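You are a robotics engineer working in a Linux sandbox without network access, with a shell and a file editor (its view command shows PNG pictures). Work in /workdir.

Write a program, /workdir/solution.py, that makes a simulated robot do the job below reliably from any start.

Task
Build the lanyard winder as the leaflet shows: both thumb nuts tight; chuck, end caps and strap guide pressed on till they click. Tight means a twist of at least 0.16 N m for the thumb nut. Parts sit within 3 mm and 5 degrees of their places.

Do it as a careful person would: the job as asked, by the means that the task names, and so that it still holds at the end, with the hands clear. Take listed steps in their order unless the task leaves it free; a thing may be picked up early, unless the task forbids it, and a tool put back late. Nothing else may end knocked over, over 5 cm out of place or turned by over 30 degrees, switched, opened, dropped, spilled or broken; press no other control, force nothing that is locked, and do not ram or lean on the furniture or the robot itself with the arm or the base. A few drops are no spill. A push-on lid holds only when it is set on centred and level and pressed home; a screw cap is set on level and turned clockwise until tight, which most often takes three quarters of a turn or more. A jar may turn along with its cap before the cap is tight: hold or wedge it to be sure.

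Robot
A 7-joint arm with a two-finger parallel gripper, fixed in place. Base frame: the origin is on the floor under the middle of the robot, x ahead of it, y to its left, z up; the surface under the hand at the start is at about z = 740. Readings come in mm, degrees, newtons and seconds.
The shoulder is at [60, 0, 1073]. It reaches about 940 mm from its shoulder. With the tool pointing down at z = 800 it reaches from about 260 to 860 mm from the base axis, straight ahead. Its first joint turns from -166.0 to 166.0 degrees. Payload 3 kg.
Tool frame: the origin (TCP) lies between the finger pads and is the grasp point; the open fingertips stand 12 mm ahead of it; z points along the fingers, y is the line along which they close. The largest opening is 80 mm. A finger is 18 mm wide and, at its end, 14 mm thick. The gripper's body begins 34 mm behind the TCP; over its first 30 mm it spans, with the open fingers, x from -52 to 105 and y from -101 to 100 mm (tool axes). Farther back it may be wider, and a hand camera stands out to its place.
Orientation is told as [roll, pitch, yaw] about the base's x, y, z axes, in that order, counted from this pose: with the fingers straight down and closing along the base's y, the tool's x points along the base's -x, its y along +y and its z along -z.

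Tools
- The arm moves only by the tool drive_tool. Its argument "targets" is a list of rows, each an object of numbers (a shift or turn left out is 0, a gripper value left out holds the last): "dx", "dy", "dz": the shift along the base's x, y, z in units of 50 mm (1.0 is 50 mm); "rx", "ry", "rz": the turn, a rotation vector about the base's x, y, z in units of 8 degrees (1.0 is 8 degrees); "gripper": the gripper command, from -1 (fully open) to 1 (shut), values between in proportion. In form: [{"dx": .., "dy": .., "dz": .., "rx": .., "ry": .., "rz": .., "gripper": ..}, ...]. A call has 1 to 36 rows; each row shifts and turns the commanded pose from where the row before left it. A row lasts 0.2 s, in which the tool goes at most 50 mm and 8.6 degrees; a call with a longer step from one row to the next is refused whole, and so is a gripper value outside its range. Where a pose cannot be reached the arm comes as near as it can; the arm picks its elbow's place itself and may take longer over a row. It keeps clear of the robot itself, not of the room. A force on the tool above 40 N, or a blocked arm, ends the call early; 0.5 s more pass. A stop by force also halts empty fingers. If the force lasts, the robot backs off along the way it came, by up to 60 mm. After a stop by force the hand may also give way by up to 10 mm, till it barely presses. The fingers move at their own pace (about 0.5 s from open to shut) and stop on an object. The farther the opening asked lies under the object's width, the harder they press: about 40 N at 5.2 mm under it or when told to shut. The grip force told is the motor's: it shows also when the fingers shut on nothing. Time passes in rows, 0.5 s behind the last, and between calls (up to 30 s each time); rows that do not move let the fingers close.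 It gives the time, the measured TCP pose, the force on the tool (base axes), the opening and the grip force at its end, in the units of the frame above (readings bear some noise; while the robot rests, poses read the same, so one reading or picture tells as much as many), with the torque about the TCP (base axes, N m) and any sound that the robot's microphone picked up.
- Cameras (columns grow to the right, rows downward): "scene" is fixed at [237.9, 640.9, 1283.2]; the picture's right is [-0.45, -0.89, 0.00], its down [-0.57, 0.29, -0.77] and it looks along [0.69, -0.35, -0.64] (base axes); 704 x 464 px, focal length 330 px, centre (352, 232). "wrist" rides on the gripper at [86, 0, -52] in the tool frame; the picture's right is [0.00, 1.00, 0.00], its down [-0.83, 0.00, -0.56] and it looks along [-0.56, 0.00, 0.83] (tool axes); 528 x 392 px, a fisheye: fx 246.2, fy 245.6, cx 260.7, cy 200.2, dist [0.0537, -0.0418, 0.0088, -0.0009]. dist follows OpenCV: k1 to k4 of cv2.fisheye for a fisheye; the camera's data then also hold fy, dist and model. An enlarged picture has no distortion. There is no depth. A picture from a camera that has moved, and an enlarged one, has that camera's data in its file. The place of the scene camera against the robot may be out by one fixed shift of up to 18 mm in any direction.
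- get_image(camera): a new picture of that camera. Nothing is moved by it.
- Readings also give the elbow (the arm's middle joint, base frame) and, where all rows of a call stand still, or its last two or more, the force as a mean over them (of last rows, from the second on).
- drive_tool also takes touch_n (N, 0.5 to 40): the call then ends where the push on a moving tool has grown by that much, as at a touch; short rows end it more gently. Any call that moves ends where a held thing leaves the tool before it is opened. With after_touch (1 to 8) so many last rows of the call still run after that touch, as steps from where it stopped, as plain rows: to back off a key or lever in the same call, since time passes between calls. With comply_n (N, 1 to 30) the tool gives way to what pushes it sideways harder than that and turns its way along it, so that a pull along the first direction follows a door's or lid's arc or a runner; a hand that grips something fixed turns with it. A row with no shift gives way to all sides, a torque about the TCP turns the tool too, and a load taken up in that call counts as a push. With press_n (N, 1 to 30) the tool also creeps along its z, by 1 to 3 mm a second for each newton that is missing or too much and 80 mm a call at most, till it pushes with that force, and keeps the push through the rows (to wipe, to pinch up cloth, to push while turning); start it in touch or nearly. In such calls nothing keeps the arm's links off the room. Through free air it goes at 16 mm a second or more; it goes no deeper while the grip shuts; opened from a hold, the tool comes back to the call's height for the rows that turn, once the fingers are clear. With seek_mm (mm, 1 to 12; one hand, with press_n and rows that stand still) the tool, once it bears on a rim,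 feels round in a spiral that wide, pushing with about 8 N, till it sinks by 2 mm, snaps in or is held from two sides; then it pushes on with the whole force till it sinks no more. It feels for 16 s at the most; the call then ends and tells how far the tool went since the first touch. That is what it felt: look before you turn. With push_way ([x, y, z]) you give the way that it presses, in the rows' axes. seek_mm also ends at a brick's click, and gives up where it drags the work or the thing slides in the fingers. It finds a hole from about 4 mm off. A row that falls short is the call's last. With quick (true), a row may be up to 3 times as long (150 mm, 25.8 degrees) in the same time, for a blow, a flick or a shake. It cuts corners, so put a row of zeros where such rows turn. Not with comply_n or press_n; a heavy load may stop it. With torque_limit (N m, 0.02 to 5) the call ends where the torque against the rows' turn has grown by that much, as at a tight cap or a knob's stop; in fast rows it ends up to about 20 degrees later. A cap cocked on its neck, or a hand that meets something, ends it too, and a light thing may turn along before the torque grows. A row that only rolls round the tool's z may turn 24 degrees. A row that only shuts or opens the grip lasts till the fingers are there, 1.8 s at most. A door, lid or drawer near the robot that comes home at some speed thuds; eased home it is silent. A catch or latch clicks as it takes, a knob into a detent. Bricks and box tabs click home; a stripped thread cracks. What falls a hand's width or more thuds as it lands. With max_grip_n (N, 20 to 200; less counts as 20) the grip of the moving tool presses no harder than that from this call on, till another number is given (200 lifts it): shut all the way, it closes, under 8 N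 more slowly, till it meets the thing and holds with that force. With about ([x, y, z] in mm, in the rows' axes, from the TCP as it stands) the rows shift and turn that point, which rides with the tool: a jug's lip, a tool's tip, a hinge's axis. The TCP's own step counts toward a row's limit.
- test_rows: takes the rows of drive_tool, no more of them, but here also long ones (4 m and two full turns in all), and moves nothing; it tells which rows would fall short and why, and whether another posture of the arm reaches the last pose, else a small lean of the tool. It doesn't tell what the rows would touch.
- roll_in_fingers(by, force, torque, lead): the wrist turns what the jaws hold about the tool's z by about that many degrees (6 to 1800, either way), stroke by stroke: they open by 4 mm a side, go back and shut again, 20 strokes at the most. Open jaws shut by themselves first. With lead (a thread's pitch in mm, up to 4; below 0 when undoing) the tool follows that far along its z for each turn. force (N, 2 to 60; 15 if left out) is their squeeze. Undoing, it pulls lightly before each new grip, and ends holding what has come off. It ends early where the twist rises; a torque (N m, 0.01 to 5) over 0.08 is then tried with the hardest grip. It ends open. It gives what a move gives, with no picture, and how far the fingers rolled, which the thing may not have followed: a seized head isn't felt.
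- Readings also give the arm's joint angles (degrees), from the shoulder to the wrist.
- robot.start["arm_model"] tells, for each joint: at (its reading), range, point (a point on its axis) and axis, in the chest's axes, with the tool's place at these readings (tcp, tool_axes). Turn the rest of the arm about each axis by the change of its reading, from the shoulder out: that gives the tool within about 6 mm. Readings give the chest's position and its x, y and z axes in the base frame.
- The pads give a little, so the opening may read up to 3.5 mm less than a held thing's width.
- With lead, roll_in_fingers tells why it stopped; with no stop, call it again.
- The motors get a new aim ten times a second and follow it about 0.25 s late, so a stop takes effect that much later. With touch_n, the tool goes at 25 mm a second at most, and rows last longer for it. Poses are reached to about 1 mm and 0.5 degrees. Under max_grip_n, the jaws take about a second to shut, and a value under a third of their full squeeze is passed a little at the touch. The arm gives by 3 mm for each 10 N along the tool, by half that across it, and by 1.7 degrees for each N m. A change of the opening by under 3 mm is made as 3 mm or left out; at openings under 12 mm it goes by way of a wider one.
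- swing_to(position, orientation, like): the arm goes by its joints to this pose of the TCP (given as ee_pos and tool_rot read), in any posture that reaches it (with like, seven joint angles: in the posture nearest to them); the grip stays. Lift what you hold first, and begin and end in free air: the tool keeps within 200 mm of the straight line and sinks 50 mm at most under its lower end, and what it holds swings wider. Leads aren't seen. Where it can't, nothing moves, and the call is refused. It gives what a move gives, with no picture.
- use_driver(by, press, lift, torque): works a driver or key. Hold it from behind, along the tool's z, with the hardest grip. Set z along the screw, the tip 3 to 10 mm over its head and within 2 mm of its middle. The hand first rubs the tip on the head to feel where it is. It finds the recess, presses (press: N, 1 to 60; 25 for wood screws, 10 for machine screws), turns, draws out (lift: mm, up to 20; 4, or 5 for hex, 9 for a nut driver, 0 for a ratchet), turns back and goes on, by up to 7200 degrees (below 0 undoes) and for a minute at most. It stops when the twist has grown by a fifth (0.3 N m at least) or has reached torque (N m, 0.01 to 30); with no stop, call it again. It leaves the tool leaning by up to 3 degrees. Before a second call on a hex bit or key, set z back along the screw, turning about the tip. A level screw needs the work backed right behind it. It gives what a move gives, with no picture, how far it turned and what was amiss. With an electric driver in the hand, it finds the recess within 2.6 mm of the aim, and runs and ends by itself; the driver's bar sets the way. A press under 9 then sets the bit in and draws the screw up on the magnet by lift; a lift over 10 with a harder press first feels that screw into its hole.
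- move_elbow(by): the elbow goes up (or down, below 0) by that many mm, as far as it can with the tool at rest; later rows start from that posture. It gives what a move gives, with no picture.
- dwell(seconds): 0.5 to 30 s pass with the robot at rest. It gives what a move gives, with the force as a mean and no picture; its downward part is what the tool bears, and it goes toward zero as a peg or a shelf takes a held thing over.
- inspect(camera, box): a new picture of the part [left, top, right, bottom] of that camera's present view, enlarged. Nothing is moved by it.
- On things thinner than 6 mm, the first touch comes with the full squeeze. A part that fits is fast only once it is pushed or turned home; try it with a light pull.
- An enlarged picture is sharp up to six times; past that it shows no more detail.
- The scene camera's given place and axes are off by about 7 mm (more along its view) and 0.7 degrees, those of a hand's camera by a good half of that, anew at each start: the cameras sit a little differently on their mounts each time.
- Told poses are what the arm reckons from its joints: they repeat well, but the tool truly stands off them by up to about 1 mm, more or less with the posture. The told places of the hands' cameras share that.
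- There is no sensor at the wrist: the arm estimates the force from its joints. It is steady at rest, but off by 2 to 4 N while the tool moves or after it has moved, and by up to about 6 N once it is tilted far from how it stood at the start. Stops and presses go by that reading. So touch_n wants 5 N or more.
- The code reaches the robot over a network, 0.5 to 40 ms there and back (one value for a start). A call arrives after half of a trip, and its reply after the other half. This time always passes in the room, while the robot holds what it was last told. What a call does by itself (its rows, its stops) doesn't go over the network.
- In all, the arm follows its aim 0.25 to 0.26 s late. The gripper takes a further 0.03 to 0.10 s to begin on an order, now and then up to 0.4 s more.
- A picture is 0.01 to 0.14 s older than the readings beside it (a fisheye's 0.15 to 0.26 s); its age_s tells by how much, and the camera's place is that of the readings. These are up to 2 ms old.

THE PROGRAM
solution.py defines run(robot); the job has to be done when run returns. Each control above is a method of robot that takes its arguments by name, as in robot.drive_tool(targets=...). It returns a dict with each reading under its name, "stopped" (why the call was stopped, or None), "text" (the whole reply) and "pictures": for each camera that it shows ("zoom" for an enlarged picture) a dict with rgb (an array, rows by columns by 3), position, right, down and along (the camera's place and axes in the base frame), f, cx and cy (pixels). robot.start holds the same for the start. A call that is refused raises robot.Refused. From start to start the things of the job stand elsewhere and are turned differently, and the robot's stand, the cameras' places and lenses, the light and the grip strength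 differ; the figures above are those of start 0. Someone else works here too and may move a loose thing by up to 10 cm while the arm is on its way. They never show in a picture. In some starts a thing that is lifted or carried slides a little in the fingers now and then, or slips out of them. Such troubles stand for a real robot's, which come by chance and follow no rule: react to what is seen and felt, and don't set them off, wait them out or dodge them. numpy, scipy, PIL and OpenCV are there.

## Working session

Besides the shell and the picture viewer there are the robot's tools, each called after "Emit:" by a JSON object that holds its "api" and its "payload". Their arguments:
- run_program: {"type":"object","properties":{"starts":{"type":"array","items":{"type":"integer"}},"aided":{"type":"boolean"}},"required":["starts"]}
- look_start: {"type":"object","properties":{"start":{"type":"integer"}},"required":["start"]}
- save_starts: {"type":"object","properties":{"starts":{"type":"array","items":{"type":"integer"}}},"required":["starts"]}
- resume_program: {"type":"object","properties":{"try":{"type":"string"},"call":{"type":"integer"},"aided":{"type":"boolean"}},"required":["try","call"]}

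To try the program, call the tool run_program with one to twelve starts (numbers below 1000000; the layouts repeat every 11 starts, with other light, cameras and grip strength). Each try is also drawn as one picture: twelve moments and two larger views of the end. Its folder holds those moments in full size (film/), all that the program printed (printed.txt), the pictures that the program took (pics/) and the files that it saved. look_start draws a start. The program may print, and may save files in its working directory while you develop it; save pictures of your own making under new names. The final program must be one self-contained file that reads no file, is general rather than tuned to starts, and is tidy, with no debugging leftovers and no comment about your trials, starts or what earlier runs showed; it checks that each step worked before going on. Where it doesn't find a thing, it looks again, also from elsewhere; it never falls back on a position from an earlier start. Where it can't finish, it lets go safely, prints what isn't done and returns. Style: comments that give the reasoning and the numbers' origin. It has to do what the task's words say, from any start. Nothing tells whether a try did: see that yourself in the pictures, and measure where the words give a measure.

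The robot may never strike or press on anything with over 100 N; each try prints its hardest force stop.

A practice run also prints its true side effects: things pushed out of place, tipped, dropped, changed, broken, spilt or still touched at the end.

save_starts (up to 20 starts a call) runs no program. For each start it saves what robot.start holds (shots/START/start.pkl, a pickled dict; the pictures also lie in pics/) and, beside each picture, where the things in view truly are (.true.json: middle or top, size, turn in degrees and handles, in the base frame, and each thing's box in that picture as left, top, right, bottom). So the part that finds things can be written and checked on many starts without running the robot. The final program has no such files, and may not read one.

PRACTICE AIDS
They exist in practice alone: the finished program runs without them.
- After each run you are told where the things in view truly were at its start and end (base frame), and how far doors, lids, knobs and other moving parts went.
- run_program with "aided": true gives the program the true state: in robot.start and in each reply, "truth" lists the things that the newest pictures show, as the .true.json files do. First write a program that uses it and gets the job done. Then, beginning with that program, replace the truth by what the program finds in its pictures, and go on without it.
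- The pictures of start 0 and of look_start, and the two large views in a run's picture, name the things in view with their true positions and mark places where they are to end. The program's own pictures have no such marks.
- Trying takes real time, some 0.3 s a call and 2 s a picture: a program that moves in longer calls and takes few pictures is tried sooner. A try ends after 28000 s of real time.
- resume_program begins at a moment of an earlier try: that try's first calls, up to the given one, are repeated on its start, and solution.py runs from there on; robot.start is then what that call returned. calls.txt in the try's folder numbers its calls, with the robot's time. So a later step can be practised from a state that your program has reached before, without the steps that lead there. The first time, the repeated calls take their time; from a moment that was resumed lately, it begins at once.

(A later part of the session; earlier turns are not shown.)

```bash
cd /workdir && cat src/30_vision.py src/40_scene.py
```

```text
# ---------------------------------------------------------------- fitting shapes to pictures

# Where the readings put the hand's camera in the tool frame (columns: right, down, along).
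TOLD_MOUNT = np.array([[0, -0.8271, -0.5621, 86.7], [1, 0, 0, 0], [0, -0.5621, 0.8271, -53.0], [0, 0, 0, 1]])


class View:
    """One picture of the hand's camera, with the tool's pose at that moment."""

    def __init__(self, picture, mount, opening):
        axes = np.array([picture['right'], picture['down'], picture['along']], float).T
        told = shift(*picture['position'])
        told[:3, :3] = Rotation.from_matrix(axes).as_matrix()
        self.tool = told @ inverse(TOLD_MOUNT)
        self.camera = self.tool @ mount
        self.opening = opening
        self.rgb = picture['rgb']
        self.focal = np.array([picture['f'], picture.get('fy', picture['f'])])
        self.centre = np.array([picture['cx'], picture['cy']])
        self.fisheye = picture.get('dist') if picture.get('model') == 'fisheye' else None
        # The square root evens out the grain between light and dark areas.
        self.tone = cv2.GaussianBlur(np.sqrt(self.rgb.astype(np.float32) + 8) * 16, (0, 0), 0.8)
        self.fields = {}

    def pixels(self, local):
        """Where points given in the camera's frame appear."""
        if self.fisheye is None:
            return local[..., :2] / np.maximum(local[..., 2:], 1e-6) * self.focal + self.centre
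        off = np.maximum(np.linalg.norm(local[..., :2], axis=-1, keepdims=True), 1e-9)
        angle = np.arctan2(off, local[..., 2:])
        bent = angle * (1 + sum(k * angle ** (2 * i + 2) for i, k in enumerate(self.fisheye)))
        return local[..., :2] / off * bent * self.focal + self.centre

    def project(self, points):
        return self.pixels(apply(inverse(self.camera), points))

    def inside(self, pixels, border=4):
        return np.all((pixels > border) & (pixels < np.array(self.rgb.shape[1::-1]) - border), axis=-1)

    def edge_field(self, blur):
        """Each pixel's edge direction as a doubled angle; its length nears 1 on any clear edge."""
        if blur not in self.fields:
            gx, gy = (cv2.Sobel(self.tone, cv2.CV_32F, *d, scale=0.125) for d in ((1, 0), (0, 1)))
            xx, yy, xy = (gx * gx).sum(2), (gy * gy).sum(2), (gx * gy).sum(2)
            field = np.dstack([xx - yy, 2 * xy]) / (xx + yy + 6.0)[..., None]
            self.fields[blur] = cv2.GaussianBlur(field, (0, 0), blur) if blur else field
        return self.fields[blur]

    def find_edges(self, pixels, normals, reach):
        """For each pixel the nearest clear edge along its normal, and how far to trust it."""
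        steps = np.arange(-reach - 1, reach + 1.01, 0.5)
        track = pixels[:, None] + normals[:, None] * steps[None, :, None] - 0.5
        tones = np.stack([map_coordinates(self.tone[..., c], [track[..., 1], track[..., 0]], order=1, mode='nearest')
                          for c in range(3)], -1)
        slope = np.linalg.norm(tones[:, 2:] - tones[:, :-2], axis=2)
        mid, steps = slope[:, 1:-1], steps[2:-2]
        merit = np.minimum(mid, 12) * (mid >= slope[:, 2:]) * (mid >= slope[:, :-2]) * np.exp(-(steps / reach) ** 2)
        best, row = merit.argmax(1), np.arange(len(pixels))
        before, peak, after = (slope[row, best + k] for k in range(3))
        offset = steps[best] + np.clip(0.25 * (before - after) / np.minimum(before - 2 * peak + after, -1e-6), -1, 1)
        return pixels + normals * offset[:, None], np.minimum(peak / 8, 1) * (peak > 2.5) * (merit[row, best] > 0)


def finger_solids(opening):
    """The two fingers in the tool frame: pad and tip, then the part that widens toward the body."""
    return [Solid([(low, 9.5), (high, 9.5)], (0, side * (opening / 2 + inner + thick / 2)), longer=thick / 2 - 9.5)
            for side in (-1, 1) for low, high, inner, thick in ((-7, 12.2, 0, 15), (-20, -7, 8, 16), (-40, -20, 10, 18))]


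class Outline:
    """The edges of a shape that a view shows, given the shape's pose and what may hide it."""

    def __init__(self, view, solids, pose, others=(), spacing=5.0):
        self.view = view
        eye = apply(inverse(pose), view.camera[:3, 3])
        millimetres = np.linalg.norm(eye - solids[0].at) / view.focal[0]
        parts = [solid.edges(eye, spacing * millimetres) for solid in solids]
        points, ways = (np.vstack([part[k] for part in parts]) for k in (0, 1))
        keep = view.inside(view.project(apply(pose, points)))
        points, ways = points[keep], ways[keep]
        sight = eye - points
        length = np.linalg.norm(sight, axis=1, keepdims=True)
        reach = np.minimum(np.r_[np.geomspace(0.3, 12, 16), np.arange(15, 330, 4)], length)
        rays = points[:, None] + (sight / length)[:, None] * reach[..., None]
        seen = np.ones(len(points), bool)
        for group, place in [(solids, pose), (finger_solids(view.opening), view.tool), *others]:
            local = apply(inverse(place) @ pose, rays)
            for solid in group:
                seen[seen] = ~solid.contains(local[seen]).any(1)
        self.points, self.ways = points[seen], ways[seen]

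    def trace(self, to_camera):
        """Pixels and normals of the edges under one pose in the camera's frame, or under many."""
        spin, place = np.swapaxes(to_camera[..., :3, :3], -1, -2), to_camera[..., None, :3, 3]
        pixels = self.view.pixels(self.points @ spin + place)
        along = self.view.pixels((self.points + 0.1 * self.ways) @ spin + place) - pixels
        along /= np.linalg.norm(along, axis=-1, keepdims=True) + 1e-12
        return pixels, np.stack([-along[..., 1], along[..., 0]], -1)

    def agreement(self, poses, blur=0.0):
        """How well the picture's edges run along the shape's: about 0 by chance, 1 at best."""
        field, scores = self.view.edge_field(blur), []
        if not len(self.points):
            return np.zeros(len(poses))
        for first in range(0, len(poses), 500):
            pixels, normals = self.trace(inverse(self.view.camera) @ np.array(poses[first:first + 500]))
            u = np.clip(pixels[..., 0].astype(int), 0, field.shape[1] - 1)
            v = np.clip(pixels[..., 1].astype(int), 0, field.shape[0] - 1)
            nx, ny, found = normals[..., 0], normals[..., 1], field[v, u]
            scores.append(((found[..., 0] * (nx * nx - ny * ny) + found[..., 1] * 2 * nx * ny)
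                           * self.view.inside(pixels, 1)).mean(1))
        return np.concatenate(scores)


def fit_edges(outlines_at, to_camera, spread, reaches):
    """Robust least squares of edge distances over some unknowns that start at 0.

    `outlines_at(x)` gives the outlines and `to_camera(x)` their poses in their cameras' frames;
    `spread` is how far each unknown is expected to be from 0, `reaches` the search widths in pixels.
    """
    spread = np.array(spread, float)
    x = np.zeros(len(spread))
    for round_, reach in enumerate(reaches):
        if round_ % 3 == 0:
            outlines = outlines_at(x)
        found = []
        for outline, pose in zip(outlines, to_camera(x)):
            pixels, normals = outline.trace(pose)
            found.append((normals, *outline.view.find_edges(pixels, normals, reach)))

        def misses(values):
            return np.concatenate([((o.trace(pose)[0] - edge) * normals).sum(1)
                                   for o, pose, (normals, edge, _) in zip(outlines, to_camera(values), found)])

        miss, trust = misses(x), np.concatenate([f[2] for f in found])
        slopes = np.array([(misses(x + 0.01 * unit) - miss) / 0.01 for unit in np.eye(len(x))]).T
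        step = np.zeros(len(x))
        for _ in range(6):
            # Neighbouring edge points err together, so each counts as 2 pixels uncertain.
            weight = trust / 4 / (1 + ((miss + slopes @ step) / (reach / 4)) ** 2)
            step = -np.linalg.solve(slopes.T @ (slopes * weight[:, None]) + np.diag(spread ** -2),
                                    slopes.T @ (weight * miss) + x / spread ** 2)
        x = x + step
    return x


def nudged(pose, x, pivot=(0, 0, 0), axes=np.eye(4)):
    """A pose shifted by x[:3] and turned by x[3:] about its point `pivot`, both along `axes`."""
    frame = moved_to(axes, apply(pose, pivot))
    return frame @ shift(*x[:3]) @ turn(*x[3:]) @ inverse(frame) @ pose


def fit_pose(views, solids, pose, spread, others=(), pivot=(0, 0, 0), axes=np.eye(4), reaches=(8, 6, 4, 3, 2.5)):
    """The pose near `pose` at which the shape's edges lie on the pictures', and their agreement."""
    def at(x):
        return nudged(pose, x, pivot, axes)

    def outlines_at(x):
        return [Outline(view, solids, at(x), others) for view in views]

    best = fit_edges(outlines_at, lambda x: [inverse(view.camera) @ at(x) for view in views],
                     np.maximum(spread, 1e-4), reaches)
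    return at(best), float(np.mean([o.agreement([at(best)])[0] for o in outlines_at(best)]))


def search_pose(view, solids, pose, ranges, others=(), pivot=(0, 0, 0), axes=np.eye(4), blur=2.0):
    """The best pose on a grid, and its score; `ranges` gives (half width, step) for each unknown to search."""
    grids = [np.arange(-round(r[0] / r[1]), round(r[0] / r[1]) + 1) * r[1] if r else [0.0] for r in ranges]
    turned = np.array([nudged(pose, (0, 0, 0, *spin), pivot, axes) for spin in itertools.product(*grids[3:])])
    steps = np.array(list(itertools.product(*grids[:3]))) @ axes[:3, :3].T
    poses = np.repeat(turned, len(steps), 0)
    poses[:, :3, 3] += np.tile(steps, (len(turned), 1))
    scores = Outline(view, solids, pose, others, spacing=9.0).agreement(poses, blur)
    return poses[scores.argmax()], scores.max()

# ---------------------------------------------------------------- the arm's body

# Link lengths read off robot.start['arm_model']: shoulder to elbow, elbow to wrist, the wrist's offset
# from the tool's axis and that point's height over the TCP. The forearm's axis passes 12.1 degrees
# outside the elbow.
UPPER_ARM, FOREARM, WRIST_OFFSET, TOOL_LENGTH, FOREARM_SKEW = 326.6, 392.8, 88.0, 207.0, math.radians(12.1)

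# The hand as boxes (x, y and z ranges in the tool frame), from the sizes given and from pictures of it: its
# body in three steps, the flange and the plug beside it, the block on its back, the camera and its bracket.
HAND = np.array([[(-21, 21), (-101, 101), (-60, -34)], [(-27, 27), (-103, 103), (-80, -60)],
                 [(-33, 33), (-104, 104), (-104, -80)], [(-46, 46), (-46, 46), (-160, -98)],
                 [(-24, 24), (40, 116), (-140, -70)], [(-52, -20), (-19, 19), (-78, -44)],
                 [(72, 110), (-18, 18), (-88, -48)], [(30, 92), (-8, 8), (-118, -70)]], float)


def unit(vectors):
    return vectors / np.maximum(np.linalg.norm(vectors, axis=-1, keepdims=True), 1e-9)


def dot(a, b):
    return (a * b).sum(-1)


class Posture:
    """How the arm stands, with its elbow up, for each of some tool poses.

    The last joint turns 164 degrees either way from -45. A pose to work at keeps 16 degrees of that in hand,
    so that the poses which are passed on the way there (`passing`) still have 6.
    """

    def __init__(self, poses, shoulder, passing=False):
        across, closing, way, tcp = (poses[:, :3, k] for k in range(4))
        up = np.array([0, 0, 1.0])
        knuckle = tcp - TOOL_LENGTH * way
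        offset = unit(knuckle - shoulder - way * dot(knuckle - shoulder, way)[:, None])
        # The wrist's offset lies in one plane with the forearm, which in turn depends on the wrist.
        for _ in range(14):
            wrist = knuckle - WRIST_OFFSET * offset
            span = np.linalg.norm(wrist - shoulder, axis=1)
            out = unit((wrist - shoulder) * [1, 1, 0])
            cosine = (FOREARM ** 2 + span ** 2 - UPPER_ARM ** 2) / (2 * FOREARM * span)
            slope = np.arcsin((shoulder[2] - wrist[:, 2]) / span) + np.arccos(np.clip(cosine, -1, 1))
            forearm = out * np.cos(slope + FOREARM_SKEW)[:, None] - up * np.sin(slope + FOREARM_SKEW)[:, None]
            offset = unit(offset + 0.7 * (forearm - way * dot(forearm, way)[:, None]))
        self.elbow = wrist - FOREARM * (out * np.cos(slope)[:, None] - up * np.sin(slope)[:, None])
        left, hinge = np.cross(up, out), np.cross(way, offset)
        self.last_joint = wrap(np.degrees(np.arctan2(dot(offset, closing), -dot(offset, across))) + 45) - 45
        bend = np.degrees(np.arctan2(dot(forearm, offset), dot(forearm, way)))
        roll = np.degrees(np.arccos(np.clip(dot(-hinge, left), -1, 1)))
        # With the wrist nearly straight, or rolled past its side, the arm's control flips the forearm over.
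        self.easy = ((span < UPPER_ARM + FOREARM - 1.5) & (span > 260) & (bend > 14) & (bend < 160)
                     & (roll < 95) & (abs(self.last_joint + 45) < 148 + 10 * passing))
        self.strain = (abs(self.last_joint + 20) / 40 + roll / 30 + np.maximum(45 - bend, 0) / 5
                       + np.maximum(span - 680, 0) / 7)
        # Balls round the wrist, the forearm (which bulges to the left) and the elbow.
        balls = [(knuckle + 35 * way, 56), (knuckle - 35 * way, 58), (wrist, 66), (wrist - 70 * hinge, 66),
                 (self.elbow + 60 * left, 85), (self.elbow - 60 * left, 85)]
        balls += [(wrist - 60 * hinge - 90 * forearm, 62), (wrist - 40 * hinge - 180 * forearm, 70),
                  (wrist - 270 * forearm, 75)]
        self.centres = np.stack([ball[0] for ball in balls], 1)
        self.radii = np.array([ball[1] for ball in balls], float)


def box_corners(boxes):
    return np.array([list(itertools.product(*box)) for box in boxes])


HAND_CORNERS = box_corners(HAND)


def hand_boxes(opening, narrowest=None):
    """The two pads, the rest of the fingers and the hand, for all openings from `narrowest` on."""
    inner, outer = (opening if narrowest is None else narrowest) / 2, opening / 2
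    fingers = [[(-9, 9), sorted((side * (inner + back), side * (outer + thick))), heights]
               for heights, back, thick in (((-7, 12.2), 0, 14.5), ((-16, -7), 6, 21), ((-34, -16), 10, 28))
               for side in (-1, 1)]
    return np.concatenate([fingers, HAND])


# ---------------------------------------------------------------- what stands where


class Part:
    """A part as it was seen. If it is `askew`, it may lean on something or lie on top of it."""

    def __init__(self, kind, pose, score=0.0, askew=False):
        self.kind, self.score = kind, score
        self.put(pose, askew)

    def put(self, pose, askew=False):
        self.pose, self.middle, self.askew = pose, apply(pose, self.kind.middle), askew
        self.upright = tilt_of(pose) < 20 or self.kind is CRANK
        heights = apply(pose, self.kind.hull)[:, 2]
        self.bottom, self.top = heights.min(), heights.max()


class Scene:
    """What has been seen so far: the plate, the leaflet, the table's two ends and the parts."""

    def __init__(self, shoulder):
        self.shoulder = shoulder
        self.plate = self.leaflet = self.tint = None
        self.ends, self.mounted, self.loose = [], [], []
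        self.winder = list(PLATE)  # The plate and the parts on it, as one shape.
        self.shunned = []  # Tool poses at which a grasp has failed.

    @property
    def table(self):
        return self.plate[2, 3]

    def unmounted(self):
        """The kinds of the parts that are still to be fitted, one entry for each part."""
        return [step.kind for step in STEPS[len(self.mounted):]]

    def within_ends(self, points):
        """How far points are from the nearer end of the table."""
        return np.min([(end[:3, 3] - points) @ end[:3, 0] for end in self.ends], 0)

    def off_plate(self, points):
        return (abs(apply(inverse(self.plate), points)[..., :2]) - PLATE_HALF).max(-1)

    def surface_under(self, point):
        return np.array([point[0], point[1], self.table + PLATE_TOP * (self.off_plate(point) < 0)])

    def obstacles(self, without=None):
        """Points to keep clear of, and their thickness, leaving out the part or post that is aimed at."""
        clouds = [apply(self.plate, PLATE_CLOUD)]
        clouds += [apply(part.pose, part.kind.cloud) for part in self.mounted + self.loose if part is not without]
        points = np.vstack(clouds)
        if isinstance(without, tuple):
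            points = points[np.linalg.norm(apply(inverse(self.plate), points)[:, :2] - without, axis=1) > 16]
        elif without is not None and without.kind is CRANK:
            points = np.vstack([points, apply(without.pose, HANDLE.cloud())])
        # The leaflet's points are 10 mm apart and 3 mm behind its face, and count as 5.5 mm thick.
        return (np.vstack([points, apply(self.leaflet, LEAFLET_CLOUD)]),
                np.r_[np.zeros(len(points)), np.full(len(LEAFLET_CLOUD), 5.5)])

    def clearance(self, poses, boxes, without=None, passing=False):
        """For each tool pose the least gap that hand and arm leave, up to 25 mm; -99 if it is awkward."""
        poses, enough = np.asarray(poses), 25.0
        posture = Posture(poses, self.shoulder, passing)
        points, thickness = self.obstacles(without)
        middles, halves = boxes.mean(2), np.ptp(boxes, axis=2) / 2
        corners = box_corners(boxes)
        low, high = boxes[..., 0].min(0) - enough - 10, boxes[..., 1].max(0) + enough + 10
        gaps = np.full(len(poses), -99.0)
        for i in np.flatnonzero(posture.easy):
            hand, balls = apply(poses[i], corners), posture.centres[i]
            # A wall may stand at either end of the table, and its foot is found to about 10 mm.
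            # The pads' height over the table is set with each grasp, so they are left out here.
            gap = min(enough, hand[2:, :, 2].min() - self.table, self.within_ends(hand).min() - 10,
                      (np.minimum(balls[:, 2] - self.table, self.within_ends(balls) - 10) - posture.radii).min())
            if gap > 0:
                local = apply(inverse(poses[i]), points)
                near = np.all((local > low) & (local < high), 1)
                if near.any():
                    beyond = np.maximum(abs(local[near, None] - middles) - halves, 0)
                    gap = min(gap, (np.sqrt(dot(beyond, beyond).min(1)) - thickness[near]).min())
                high_up = points[:, 2] > (balls[:, 2] - posture.radii).min() - enough
                if high_up.any():
                    gap = min(gap, (cdist(points[high_up], balls) - posture.radii - thickness[high_up, None]).min())
            gaps[i] = gap
        return gaps
```

```bash
cd /workdir && cat src/50_finding.py src/60_arm.py
```

```text
# ---------------------------------------------------------------- finding things


def from_above(view, image, frame, xs, ys, z):
    """An image as it would look from straight above if all it shows lay at height z in `frame`."""
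    x, y = np.meshgrid(xs, ys)
    pixels = view.project(apply(frame, np.dstack([x, y, np.full_like(x, z)]))).astype(np.float32) - 0.5
    return cv2.remap(image, pixels[..., 0], pixels[..., 1], cv2.INTER_LINEAR), view.inside(pixels)


def find_plate(view, table):
    """The plate's rough pose, as the green oblong of its size, and the share of it that is green."""
    xs, ys = np.arange(-200.0, 1100, 4), np.arange(-1000.0, 1000, 4)
    rgb, seen = from_above(view, view.rgb, np.eye(4), xs, ys, table + PLATE_TOP)
    rgb = rgb.astype(np.float32) + 8
    green = np.log(rgb[..., 1] / rgb[..., 0])
    # Its green-to-red ratio is some 0.4 over the table's in the shade, and half that under a sheen.
    green = np.clip((green - np.median(green[seen & (rgb.sum(2) > 150)]) - 0.08) / 0.14, 0, 1)
    green *= seen & (rgb[..., 1] > 0.9 * rgb[..., 2])
    grid = np.dstack(np.meshgrid(np.arange(-224.0, 225, 4), np.arange(-224.0, 225, 4)))
    best = (-1.0,)
    for yaw in range(0, 180, 2):
        outside = (abs(grid @ turn(z=yaw)[:2, :2]) - PLATE_HALF).max(-1)
        body, border = outside < 0, (outside >= 0) & (outside < 25)
        match = cv2.filter2D(np.float32(green), -1, np.float32(body / body.sum() - border / border.sum()),
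                             borderType=cv2.BORDER_CONSTANT)
        row, column = np.unravel_index(match.argmax(), match.shape)
        best = max(best, (match[row, column], xs[column], ys[row], yaw))
    return shift(best[1], best[2], table) @ turn(z=best[3]), best[0]


def fit_plate(view, solids, rough):
    """The plate's pose, with its ends the right way round, from a picture of all of it; and its agreement."""
    trials = [search_pose(view, solids, rough @ turn(z=yaw), [(24, 3), (24, 3), None, None, None, (6, 1)]) for yaw in (0, 180)]
    return max((fit_pose([view], solids, trial[0], (10, 10, 6, 0, 0, 2)) for trial in trials), key=lambda fit: fit[1])


def calibrate(views, plate):
    """The camera's true mount and the plate's pose, from views of the plate from several sides."""
    def mount_at(x):
        return TOLD_MOUNT @ shift(*x[:3]) @ turn(*x[3:6])

    def outlines_at(x):
        for view in views:
            view.camera = view.tool @ mount_at(x)
        return [Outline(view, PLATE, nudged(plate, x[6:])) for view in views]

    # The camera is said to be off by some 4 mm, more along its view, and half a degree.
    x = fit_edges(outlines_at, lambda x: [inverse(view.tool @ mount_at(x)) @ nudged(plate, x[6:]) for view in views],
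                  (4, 4, 7, 0.5, 0.5, 0.5, 5, 5, 3, 0.03, 0.03, 1), (14, 12, 9, 6, 4, 3, 2.5, 2.5))
    plate = nudged(plate, x[6:])
    return mount_at(x), plate, np.mean([outline.agreement([plate])[0] for outline in outlines_at(x)])


def silhouette(view, clouds):
    """The pixels that these clouds of points span, each cloud taken as convex."""
    mask = np.zeros(view.rgb.shape[:2], np.uint8)
    for cloud in clouds:
        local = apply(inverse(view.camera), cloud)
        local = local[local[:, 2] > 8]
        if len(local) > 2:
            cv2.fillConvexPoly(mask, cv2.convexHull(view.pixels(local).astype(np.int32)), 1)
    return mask > 0


def grown(mask, pixels):
    return cv2.dilate(mask.astype(np.uint8), np.ones((2 * pixels + 1,) * 2)) > 0


class Sighting:
    """The colours in an enlarged picture, and the loose parts that they point to."""

    def __init__(self, view, scene, held=None):
        self.view, self.scene, self.colours = view, scene, {}
        self.held = [(held.kind.solids, view.tool @ held.pose)] if held else []
        columns, rows = np.meshgrid(*(np.arange(n) + 0.5 for n in view.rgb.shape[1::-1]))
        rays = np.dstack([(np.dstack([columns, rows]) - view.centre) / view.focal, np.ones_like(rows)])
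        rays = rays @ view.camera[:3, :3].T
        self.ground = view.camera[:3, 3] + rays * ((scene.table - view.camera[2, 3])
                                                   / np.minimum(rays[..., 2], -1e-3))[..., None]
        shapes = [(finger_solids(view.opening), view.tool), (PLATE[1:], scene.plate), *self.held]
        shapes += [(part.kind.solids, part.pose) for part in scene.mounted]
        hidden = silhouette(view, [apply(pose, solid.hull()) for solids, pose in shapes for solid in solids]
                            + [apply(scene.leaflet, LEAFLET_CLOUD)])
        # The table is some 800 mm deep, with the plate in its middle.
        self.open = (~grown(hidden, 2) & (scene.within_ends(self.ground) > 5)
                     & (abs(apply(inverse(scene.plate), self.ground)[..., 1]) < 400))
        self.bare = self.open & (scene.off_plate(self.ground) > 16)
        # Ratios of red and blue to green, taken against the table's, withstand shadows and colour casts.
        logs = np.log(cv2.GaussianBlur(view.rgb.astype(np.float32), (0, 0), 1.2) + 8)
        self.light, self.tints = logs.mean(2), logs[..., ::2] - logs[..., 1:2]
        if scene.tint is None or self.bare.mean() > 0.4:
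            scene.tint = np.median(self.tints[self.bare], 0)
        self.tints = self.tints - scene.tint

    def coloured(self, kind):
        """The pixels whose colour lies near the stretch from this kind's palest to its deepest."""
        if kind not in self.colours:
            off, span = self.tints - kind.tint[0], np.subtract(kind.tint[1], kind.tint[0])
            # The plate's green is like the strap guide's palest.
            share = np.clip(off @ span / (span @ span), 0.3 * ~self.bare * (kind is GUIDE), 1)
            self.colours[kind] = np.linalg.norm(off - share[..., None] * span, axis=2) < kind.tint[2]
        return self.colours[kind]

    def covered(self, kind, pose):
        return silhouette(self.view, [apply(pose, hull) for hull in kind.hulls])

    def colour_match(self, kind, pose):
        """How much better the kind's colour fills a part's outline than the ring round it; less if too light or dark."""
        shape = self.covered(kind, pose)
        filled = shape & self.open & self.coloured(kind)
        if filled.sum() < 12 or (shape & self.open).sum() < 0.35 * shape.sum():
            return 0.0
        width = max(2, round(0.15 * math.sqrt(shape.sum())))
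        ring = grown(shape, 3 * width) & ~grown(shape, width) & self.open
        table = self.light[ring & self.bare] if (ring & self.bare).sum() > 50 else self.light[self.bare]
        light = np.percentile(self.light[filled], 80) - np.median(table) if table.size else np.mean(kind.light)
        match = filled.sum() / (shape & self.open).sum() - (ring & self.coloured(kind)).sum() / (ring.sum() + 1)
        return match * max(0.0, 1 - abs(light - np.clip(light, *kind.light)) / 0.3)

    def shows(self, part):
        """Whether the part, if it is still there, must be seen."""
        inside = self.view.inside(self.view.project(apply(part.pose, part.kind.hull)), 6).all()
        return inside and self.open[self.covered(part.kind, part.pose)].mean() > 0.9

    def candidates(self, kind, taken):
        """The middles of the patches that have this kind's colour and about its size."""
        seen = self.ground[self.open]
        xs, ys = (np.arange(seen[:, k].min() - 20, seen[:, k].max() + 20, 1.5) for k in (0, 1))
        patches, _ = from_above(self.view, np.float32(self.coloured(kind) & self.open & ~taken), np.eye(4), xs, ys,
                                self.scene.table + min(kind.height / 2, 12))
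        size = 2 * round(kind.radius / 1.5) + 1
        fill = cv2.GaussianBlur(cv2.blur(patches, (size, size)), (0, 0), 2)
        fill -= cv2.blur(patches, (3 * size, 3 * size))
        peaks = np.argwhere((fill == cv2.dilate(fill, np.ones((size, size)))) & (fill > 0.16))
        peaks = sorted(peaks, key=lambda peak: -fill[tuple(peak)])[:8]
        return [np.array([xs[column], ys[row], 0.0]) for row, column in peaks]

    def identify(self, kind, point):
        """The likeliest way in which a part of this kind rests near a point, by edges and colour; or None."""
        best = None
        for pose, edges, handicap in attitudes(self.view, self.scene, kind, point, 6 + 0.2 * kind.radius, self.held):
            colour = self.colour_match(kind, pose)
            score = edges + 0.5 * colour - handicap
            if edges > 0.35 and colour > 0.05 and score > (best.score if best else 0.75):
                best = Part(kind, pose, score)
            if best and best.score > 1.15:
                break
        return best

    def parts(self):
        """All loose parts in the picture; the larger kinds claim their pixels first."""
        found, taken = [], np.zeros_like(self.open)
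        wanted = self.scene.unmounted()
        for kind in [kind for kind in KINDS if kind in wanted and self.open.any()]:
            points = self.candidates(kind, taken)
            # A glint can rob brass of its colour, so the places where parts were last seen are tried too.
            points += [part.middle for part in self.scene.loose if part.kind is kind and self.shows(part)
                       and all(math.dist(part.middle[:2], point[:2]) > 6 for point in points)]
            for point in points:
                part = self.identify(kind, point)
                if part:
                    found.append(part)
                    if part.score > 1.1 or kind is CRANK:
                        taken |= grown(self.covered(kind, part.pose), 2)
        # Of two finds that share their place, or most of their pixels, only the better is real.
        parts, taken = [], np.zeros_like(self.open)
        for part in sorted(found, key=lambda part: -part.score):
            shape = self.covered(part.kind, part.pose)
            if (part.kind in wanted and taken[shape].mean() < 0.5
                    and all(np.linalg.norm(other.middle - part.middle) > 15 for other in parts)):
                parts.append(part)
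                wanted.remove(part.kind)
                taken |= shape
        return parts


def spin_gear(view, kind, pose, others, anew=True):
    """A gear's pose turned about its axis till the crank's handle (if sought `anew`) and then the teeth fit."""
    others = [(kind.solids[:1], pose), *others]
    if kind is CRANK and anew:
        pose = max((search_pose(view, [HANDLE], pose @ turn(z=yaw), [None] * 5 + [(15, 1)], others, axes=pose, blur=1)
                    for yaw in range(0, 360, 30)), key=lambda trial: trial[1])[0]
    pitch = 360 / kind.teeth.count
    return search_pose(view, [kind.teeth], pose, [None] * 5 + [(pitch / 2, pitch / 40)], others, axes=pose, blur=1)[0]


def locate(view, kind, poses, slack, swing, others):
    """A resting part's pose within `slack` mm and `swing` degrees of one of some poses, and its agreement."""
    solids = kind.solids[:1] if kind.teeth else kind.solids
    pixel = np.linalg.norm(view.camera[:3, 3] - poses[0][:3, 3]) / view.focal[0]
    # Teeth run across the rim and would blot it out in a blurred picture, so gears are searched finely.
    step = max(2 * pixel, slack / (20 if kind.teeth else 7))
    turns = (swing, min(np.degrees(step / kind.radius), swing / 3)) if swing else None
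    trials = [search_pose(view, solids, pose, [(slack, step), (slack, step), None, None, None, turns],
                          others, kind.middle, blur=round(0.6 * step / pixel)) for pose in poses]
    pose = max(trials, key=lambda trial: trial[1])[0]
    pose, edges = fit_pose([view], solids, pose, (3, 3, 0.4, 0, 0, 5 * bool(swing)), others, kind.middle,
                           reaches=np.geomspace(max(1.5 * step / pixel, 4), 2.5, 5))
    if kind.teeth:
        pose = spin_gear(view, kind, pose, others)
        edges = max(edges, Outline(view, kind.shapes, pose, others).agreement([pose])[0])
    return pose, edges


def attitudes(view, scene, kind, point, slack, others=()):
    """For a part standing, lying and on its head near a point: its best pose, the agreement and a handicap."""
    place = scene.surface_under(point)
    others = [*others] + [(scene.winder, scene.plate)] * bool(scene.off_plate(point) < 120)
    for tilt in kind.tilts:
        if tilt == kind.lying:
            period = 360 / (1 + kind.either_way)
        else:
            period = 0 if kind.teeth else kind.period
        poses = [kind.resting(place, yaw, tilt) for yaw in np.arange(0, period or 1, 30)]
        # An unusual attitude has to fit clearly better; a gear on its head shows few edges to be judged by.
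        usual = kind.lying if kind in (CHUCK, GUIDE) else 0
        handicap = (0.08 + 0.15 * (tilt == 180 and bool(kind.teeth))) * (tilt != usual)
        yield *locate(view, kind, poses, slack, 15 * bool(period), others), handicap


def colour_spots(views, scene, kind, spot):
    """The points in space near a spot where the pictures agree on a patch of this kind's colour and size."""
    xs, ys = (spot[k] + np.arange(-180.0, 181, 3) for k in (0, 1))
    zs, votes = scene.table + np.arange(6.0, 80, 3), 0
    things = [([solid], scene.plate) for solid in PLATE[1:]]
    things += [(part.kind.solids, part.pose) for part in scene.mounted + scene.loose]
    for view in views:
        colour = Sighting(view, scene).coloured(kind)
        patches = colour & ~silhouette(view, [apply(scene.leaflet, LEAFLET_CLOUD)])
        # Known things of a like colour are blotted out.
        for solids, pose in [*things, (finger_solids(view.opening), view.tool)]:
            shape = silhouette(view, [apply(pose, solid.hull()) for solid in solids])
            if (colour & shape).sum() > 0.4 * shape.sum():
                patches &= ~grown(shape, 2)
        size = 2 * round(0.9 * kind.radius * view.focal[0] / np.linalg.norm(view.camera[:3, 3] - spot)) + 1
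        fill = cv2.blur(np.float32(patches), (size, size)) - cv2.blur(np.float32(patches), (3 * size, 3 * size))
        fill = cv2.GaussianBlur(fill, (0, 0), size / 8)
        votes += np.array([from_above(view, fill, np.eye(4), xs, ys, z)[0] for z in zs]) / len(views)
    peaks = np.argwhere((votes == maximum_filter(votes, 9)) & (votes > 0.15))
    return [np.array([xs[i], ys[j], zs[k]]) for k, j, i in sorted(peaks, key=lambda peak: -votes[tuple(peak)])[:5]]


def find_askew(views, scene, kind, spot):
    """A part near a spot in any attitude and at any height, from pictures from several sides; or None."""
    solids = kind.solids[:1] if kind.teeth else kind.solids
    centre, others = solids[0].cloud().mean(0) if kind.teeth else kind.middle, [(scene.winder, scene.plate)]
    pitch, slack = 10 if kind is CRANK else 20, 4 + kind.radius / 4
    turns = [turn(z=yaw) @ turn(y=tilt) @ turn(z=spin) @ shift(*-centre)
             for tilt in range(0, 61 if kind is CRANK else 91 if kind.either_way else 181, pitch)
             for yaw in np.linspace(0, 360, round(360 / pitch * math.sin(math.radians(tilt))) + 1, endpoint=False)
             for spin in (np.arange(0, kind.period, 22.5) if kind in (CHUCK, GUIDE) else [0])]

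    def rough(point, pose):
        """Each picture may shift the part sideways by itself; the shifts are then averaged."""
        trials = [search_pose(view, solids, shift(*point) @ pose, [(slack, slack / 5)] * 2 + [None] * 4,
                              axes=view.camera, blur=round(slack / 5)) for view in views]
        return sum(trial[1] for trial in trials), moved_to(pose, np.mean([trial[0][:3, 3] for trial in trials], 0))

    for point in colour_spots(views, scene, kind, spot):
        guesses = sorted((rough(point, pose) for pose in turns), key=lambda guess: -guess[0])[:8]
        pose, edges = max((fit_pose(views, solids, guess[1], (4, 4, 4, 10, 10, 10), others, centre, reaches=(9, 7, 5, 4, 3, 2.5, 2.5))
                           for guess in guesses), key=lambda fit: fit[1])
        part = Part(kind, spin_gear(views[0], kind, pose, others) if kind.teeth else pose, 1.0, askew=True)
        if edges > 0.42 and part.bottom > scene.table - 3 and all(
                np.linalg.norm(other.middle - part.middle) > 9 for other in scene.mounted + scene.loose):
            return part
    return None


def winder_in(view, scene, post, others):
    """The plate's pose as one picture near a post shows it, and its agreement.

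    Measuring a part against this pose cancels the arm's and the camera's errors there.
    """
    guess = search_pose(view, scene.winder, scene.plate, [(3.5, 0.5), (3.5, 0.5), None, None, None, None], others, blur=3)[0]
    return fit_pose([view], scene.winder, guess, (1.5, 1.5, 0.7, 0, 0, 0.15), others, (*post, 40), reaches=(8, 6, 4, 3, 2.5))


def seen_on_post(view, scene, step):
    """The pose of the step's part somewhere on its post, its height over its seat, and its agreement."""
    kind = step.kind
    plate = winder_in(view, scene, step.post, [(kind.solids, scene.plate @ shift(*step.post, step.foot))])[0]
    seat, others = plate @ shift(*step.post, step.foot), [(scene.winder, plate)]
    shapes = kind.solids[:1] if kind.teeth else kind.solids
    turns = (kind.period / 2, 3) if kind in (CHUCK, GUIDE) else None
    pose = search_pose(view, shapes, shift(z=step.rise / 2) @ seat, [None, None, (step.rise / 2 + 1, 0.5), None, None, turns],
                       others, blur=3)[0]
    pose, agreement = fit_pose([view], shapes, pose, (0.3, 0.3, 1, 0, 0, 3 * bool(turns)), others)
    pose = spin_gear(view, kind, pose, others) if kind.teeth else pose
    return pose, pose[2, 3] - seat[2, 3], agreement
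# ---------------------------------------------------------------- moving the arm


class Setback(Exception):
    """A try went wrong in a way that a fresh look and another try may mend."""


class Unfinished(Exception):
    """The job cannot be finished."""


class Slipped(Setback):
    """The part has left the fingers."""


def tilt_and_yaw(pose, shoulder):
    """A tool pose as a tilt (a rotation vector) after a yaw, the yaw counted as the last joint has to turn."""
    way = pose[:3, 2]
    tilt = unit(np.cross([0, 0, -1], way)) * math.degrees(math.acos(np.clip(-way[2], -1, 1)))
    expected = heading(pose[:3, 3] - shoulder) - Posture(pose[None], shoulder).last_joint[0]
    return tilt, expected + wrap(heading(-(turn(*-tilt) @ pose)[:3, 0]) - expected)


def glide(start, goal, shoulder, step):
    """Poses from one pose to another, `step` mm apart at most, turning the way that the last joint allows."""
    ends = [np.hstack([pose[:3, 3], *tilt_and_yaw(pose, shoulder)]) for pose in (start, goal)]
    change = ends[1] - ends[0]
    # One degree moves the ends of the hand by 2 mm; a row may turn by 8.6 degrees.
    spin = np.linalg.norm(change[3:6]) + abs(change[6])
    count = max(1, math.ceil(max(np.linalg.norm(change[:3]) / step, spin / min(step / 2, 8))))
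    return [shift(*x[:3]) @ turn(*x[3:6]) @ turn(z=x[6]) @ DOWN for x in np.linspace(*ends, count + 1)[1:]]


def raised(pose, height):
    return shift(z=height) @ pose


class Arm:
    """The robot's controls in terms of poses, with its latest readings."""

    def __init__(self, robot):
        self.robot = robot
        self.shoulder = np.add(robot.start['chest position'], robot.start['arm_model']['point'][0])
        self.mount = TOLD_MOUNT
        self.lens = View(robot.start['pictures']['wrist'], TOLD_MOUNT, 0)
        self.snapped = False
        self.note(robot.start)

    def note(self, reply, aim=None):
        """Takes in the readings. `aim` is the pose that was commanded, unless the call chose its own."""
        self.reply = reply
        self.pose = shift(*reply['ee_pos'])
        self.pose[:3, :3] = Rotation.from_euler('xyz', reply['tool_rot'], degrees=True).as_matrix() @ DOWN[:3, :3]
        self.opening = reply['gripper_width']
        self.snapped |= any(sound in str(reply.get('heard')) for sound in ('snap', 'click'))
        # Rows count from the commanded pose, which isn't told. The joints stick and slip within 1 mm and half
        # a degree of it, so it is reckoned along and drawn a little toward each reading.
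        if aim is None or reply['stopped'] or np.linalg.norm(np.r_[difference(aim, self.pose)] / [2, 2, 2, 1, 1, 1]) > 1.5:
            self.aim = self.pose
        else:
            self.aim = between(aim, self.pose, 0.25)
        return reply

    @property
    def height(self):
        return self.pose[2, 3]

    def drive(self, poses, **options):
        """Goes through some poses, one a row; tells whether it got to the last without a stop."""
        for first in range(0, len(poses), 36):
            batch = poses[first:first + 36]
            steps = [np.r_[difference(*pair)] / [50, 50, 50, 8, 8, 8] for pair in zip([self.aim] + batch, batch)]
            rows = [dict(zip(('dx', 'dy', 'dz', 'rx', 'ry', 'rz'), map(float, step))) for step in steps]
            if self.note(self.robot.drive_tool(targets=rows, **options), None if 'press_n' in options else batch[-1])['stopped']:
                return False
        return True

    def move(self, goal, step, **options):
        return self.drive(glide(self.aim, goal, self.shoulder, step), **options)

    def feel(self, goal, touch=6.0):
        """Goes on till it touches, at 6 mm a second: stops come late, and at 25 mm a second they reach 80 N."""
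        return self.move(goal, 1.2, touch_n=touch)

    def seek(self, force):
        """Feels round for the post under a part that bears on its rim, then pushes the part on with this force."""
        self.note(self.robot.drive_tool(targets=[{}] * 3, press_n=force, seek_mm=5, push_way=[0, 0, -1]))

    def roll_back(self, angle):
        """Turns the hand anticlockwise about its own axis; such rows may turn by 24 degrees."""
        turns = np.linspace(0, angle, math.ceil(abs(angle) / 23) + 1)[1:]
        self.drive([self.aim @ turn(z=-part) for part in turns])

    def grip(self, opening, force=200):
        """Sets the jaws. A stop by force halts them, so the order is then given again."""
        for _ in range(3):
            row = {'gripper': 1 - float(np.clip(opening, 0, 80)) / 40}
            if not self.note(self.robot.drive_tool(targets=[row], max_grip_n=force), self.aim)['stopped']:
                break

    def close(self):
        """Shuts the jaws on a part, softly at first: as they square it, they wedge it against the table."""
        self.grip(0, 20)
        soft = self.reply['gripper_force']
        self.grip(0)
        # So small a change of the order may be left out; the part is square by now and can be taken anew.
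        if self.reply['gripper_force'] < soft + 4:
            self.grip(self.opening + 5)
            self.grip(0)

    def raise_elbow(self):
        """The elbow drifts sideways as the tool turns, while clearances are reckoned with it up."""
        if np.linalg.norm(Posture(self.pose[None], self.shoulder).elbow[0] - self.reply['elbow']) > 45:
            self.note(self.robot.move_elbow(by=200))

    def rest(self):
        """The fisheye's pictures are up to 0.26 s old, so the arm must have stood still that long."""
        self.note(self.robot.dwell(seconds=0.5), self.aim)

    def look(self):
        return View(self.robot.get_image(camera='wrist')['pictures']['wrist'], self.mount, self.opening)

    def enlarge(self, point, radius):
        """An enlarged picture of what lies within `radius` mm of a point."""
        local = apply(inverse(self.pose @ self.mount), point)
        size = np.array(self.lens.rgb.shape[1::-1])
        # Past six times there is no more detail, and the rim of the fisheye doesn't enlarge well.
        half = np.clip(self.lens.focal[0] * math.atan(radius / np.linalg.norm(local)), 48, 150)
        middle = np.clip(self.lens.pixels(local), np.array([40, 2]) + half, size - [40, 2] - half)
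        box = [int(value) for value in np.r_[middle - half, middle + half]]
        return View(self.robot.inspect(camera='wrist', box=box)['pictures']['zoom'], self.mount, self.opening)
```

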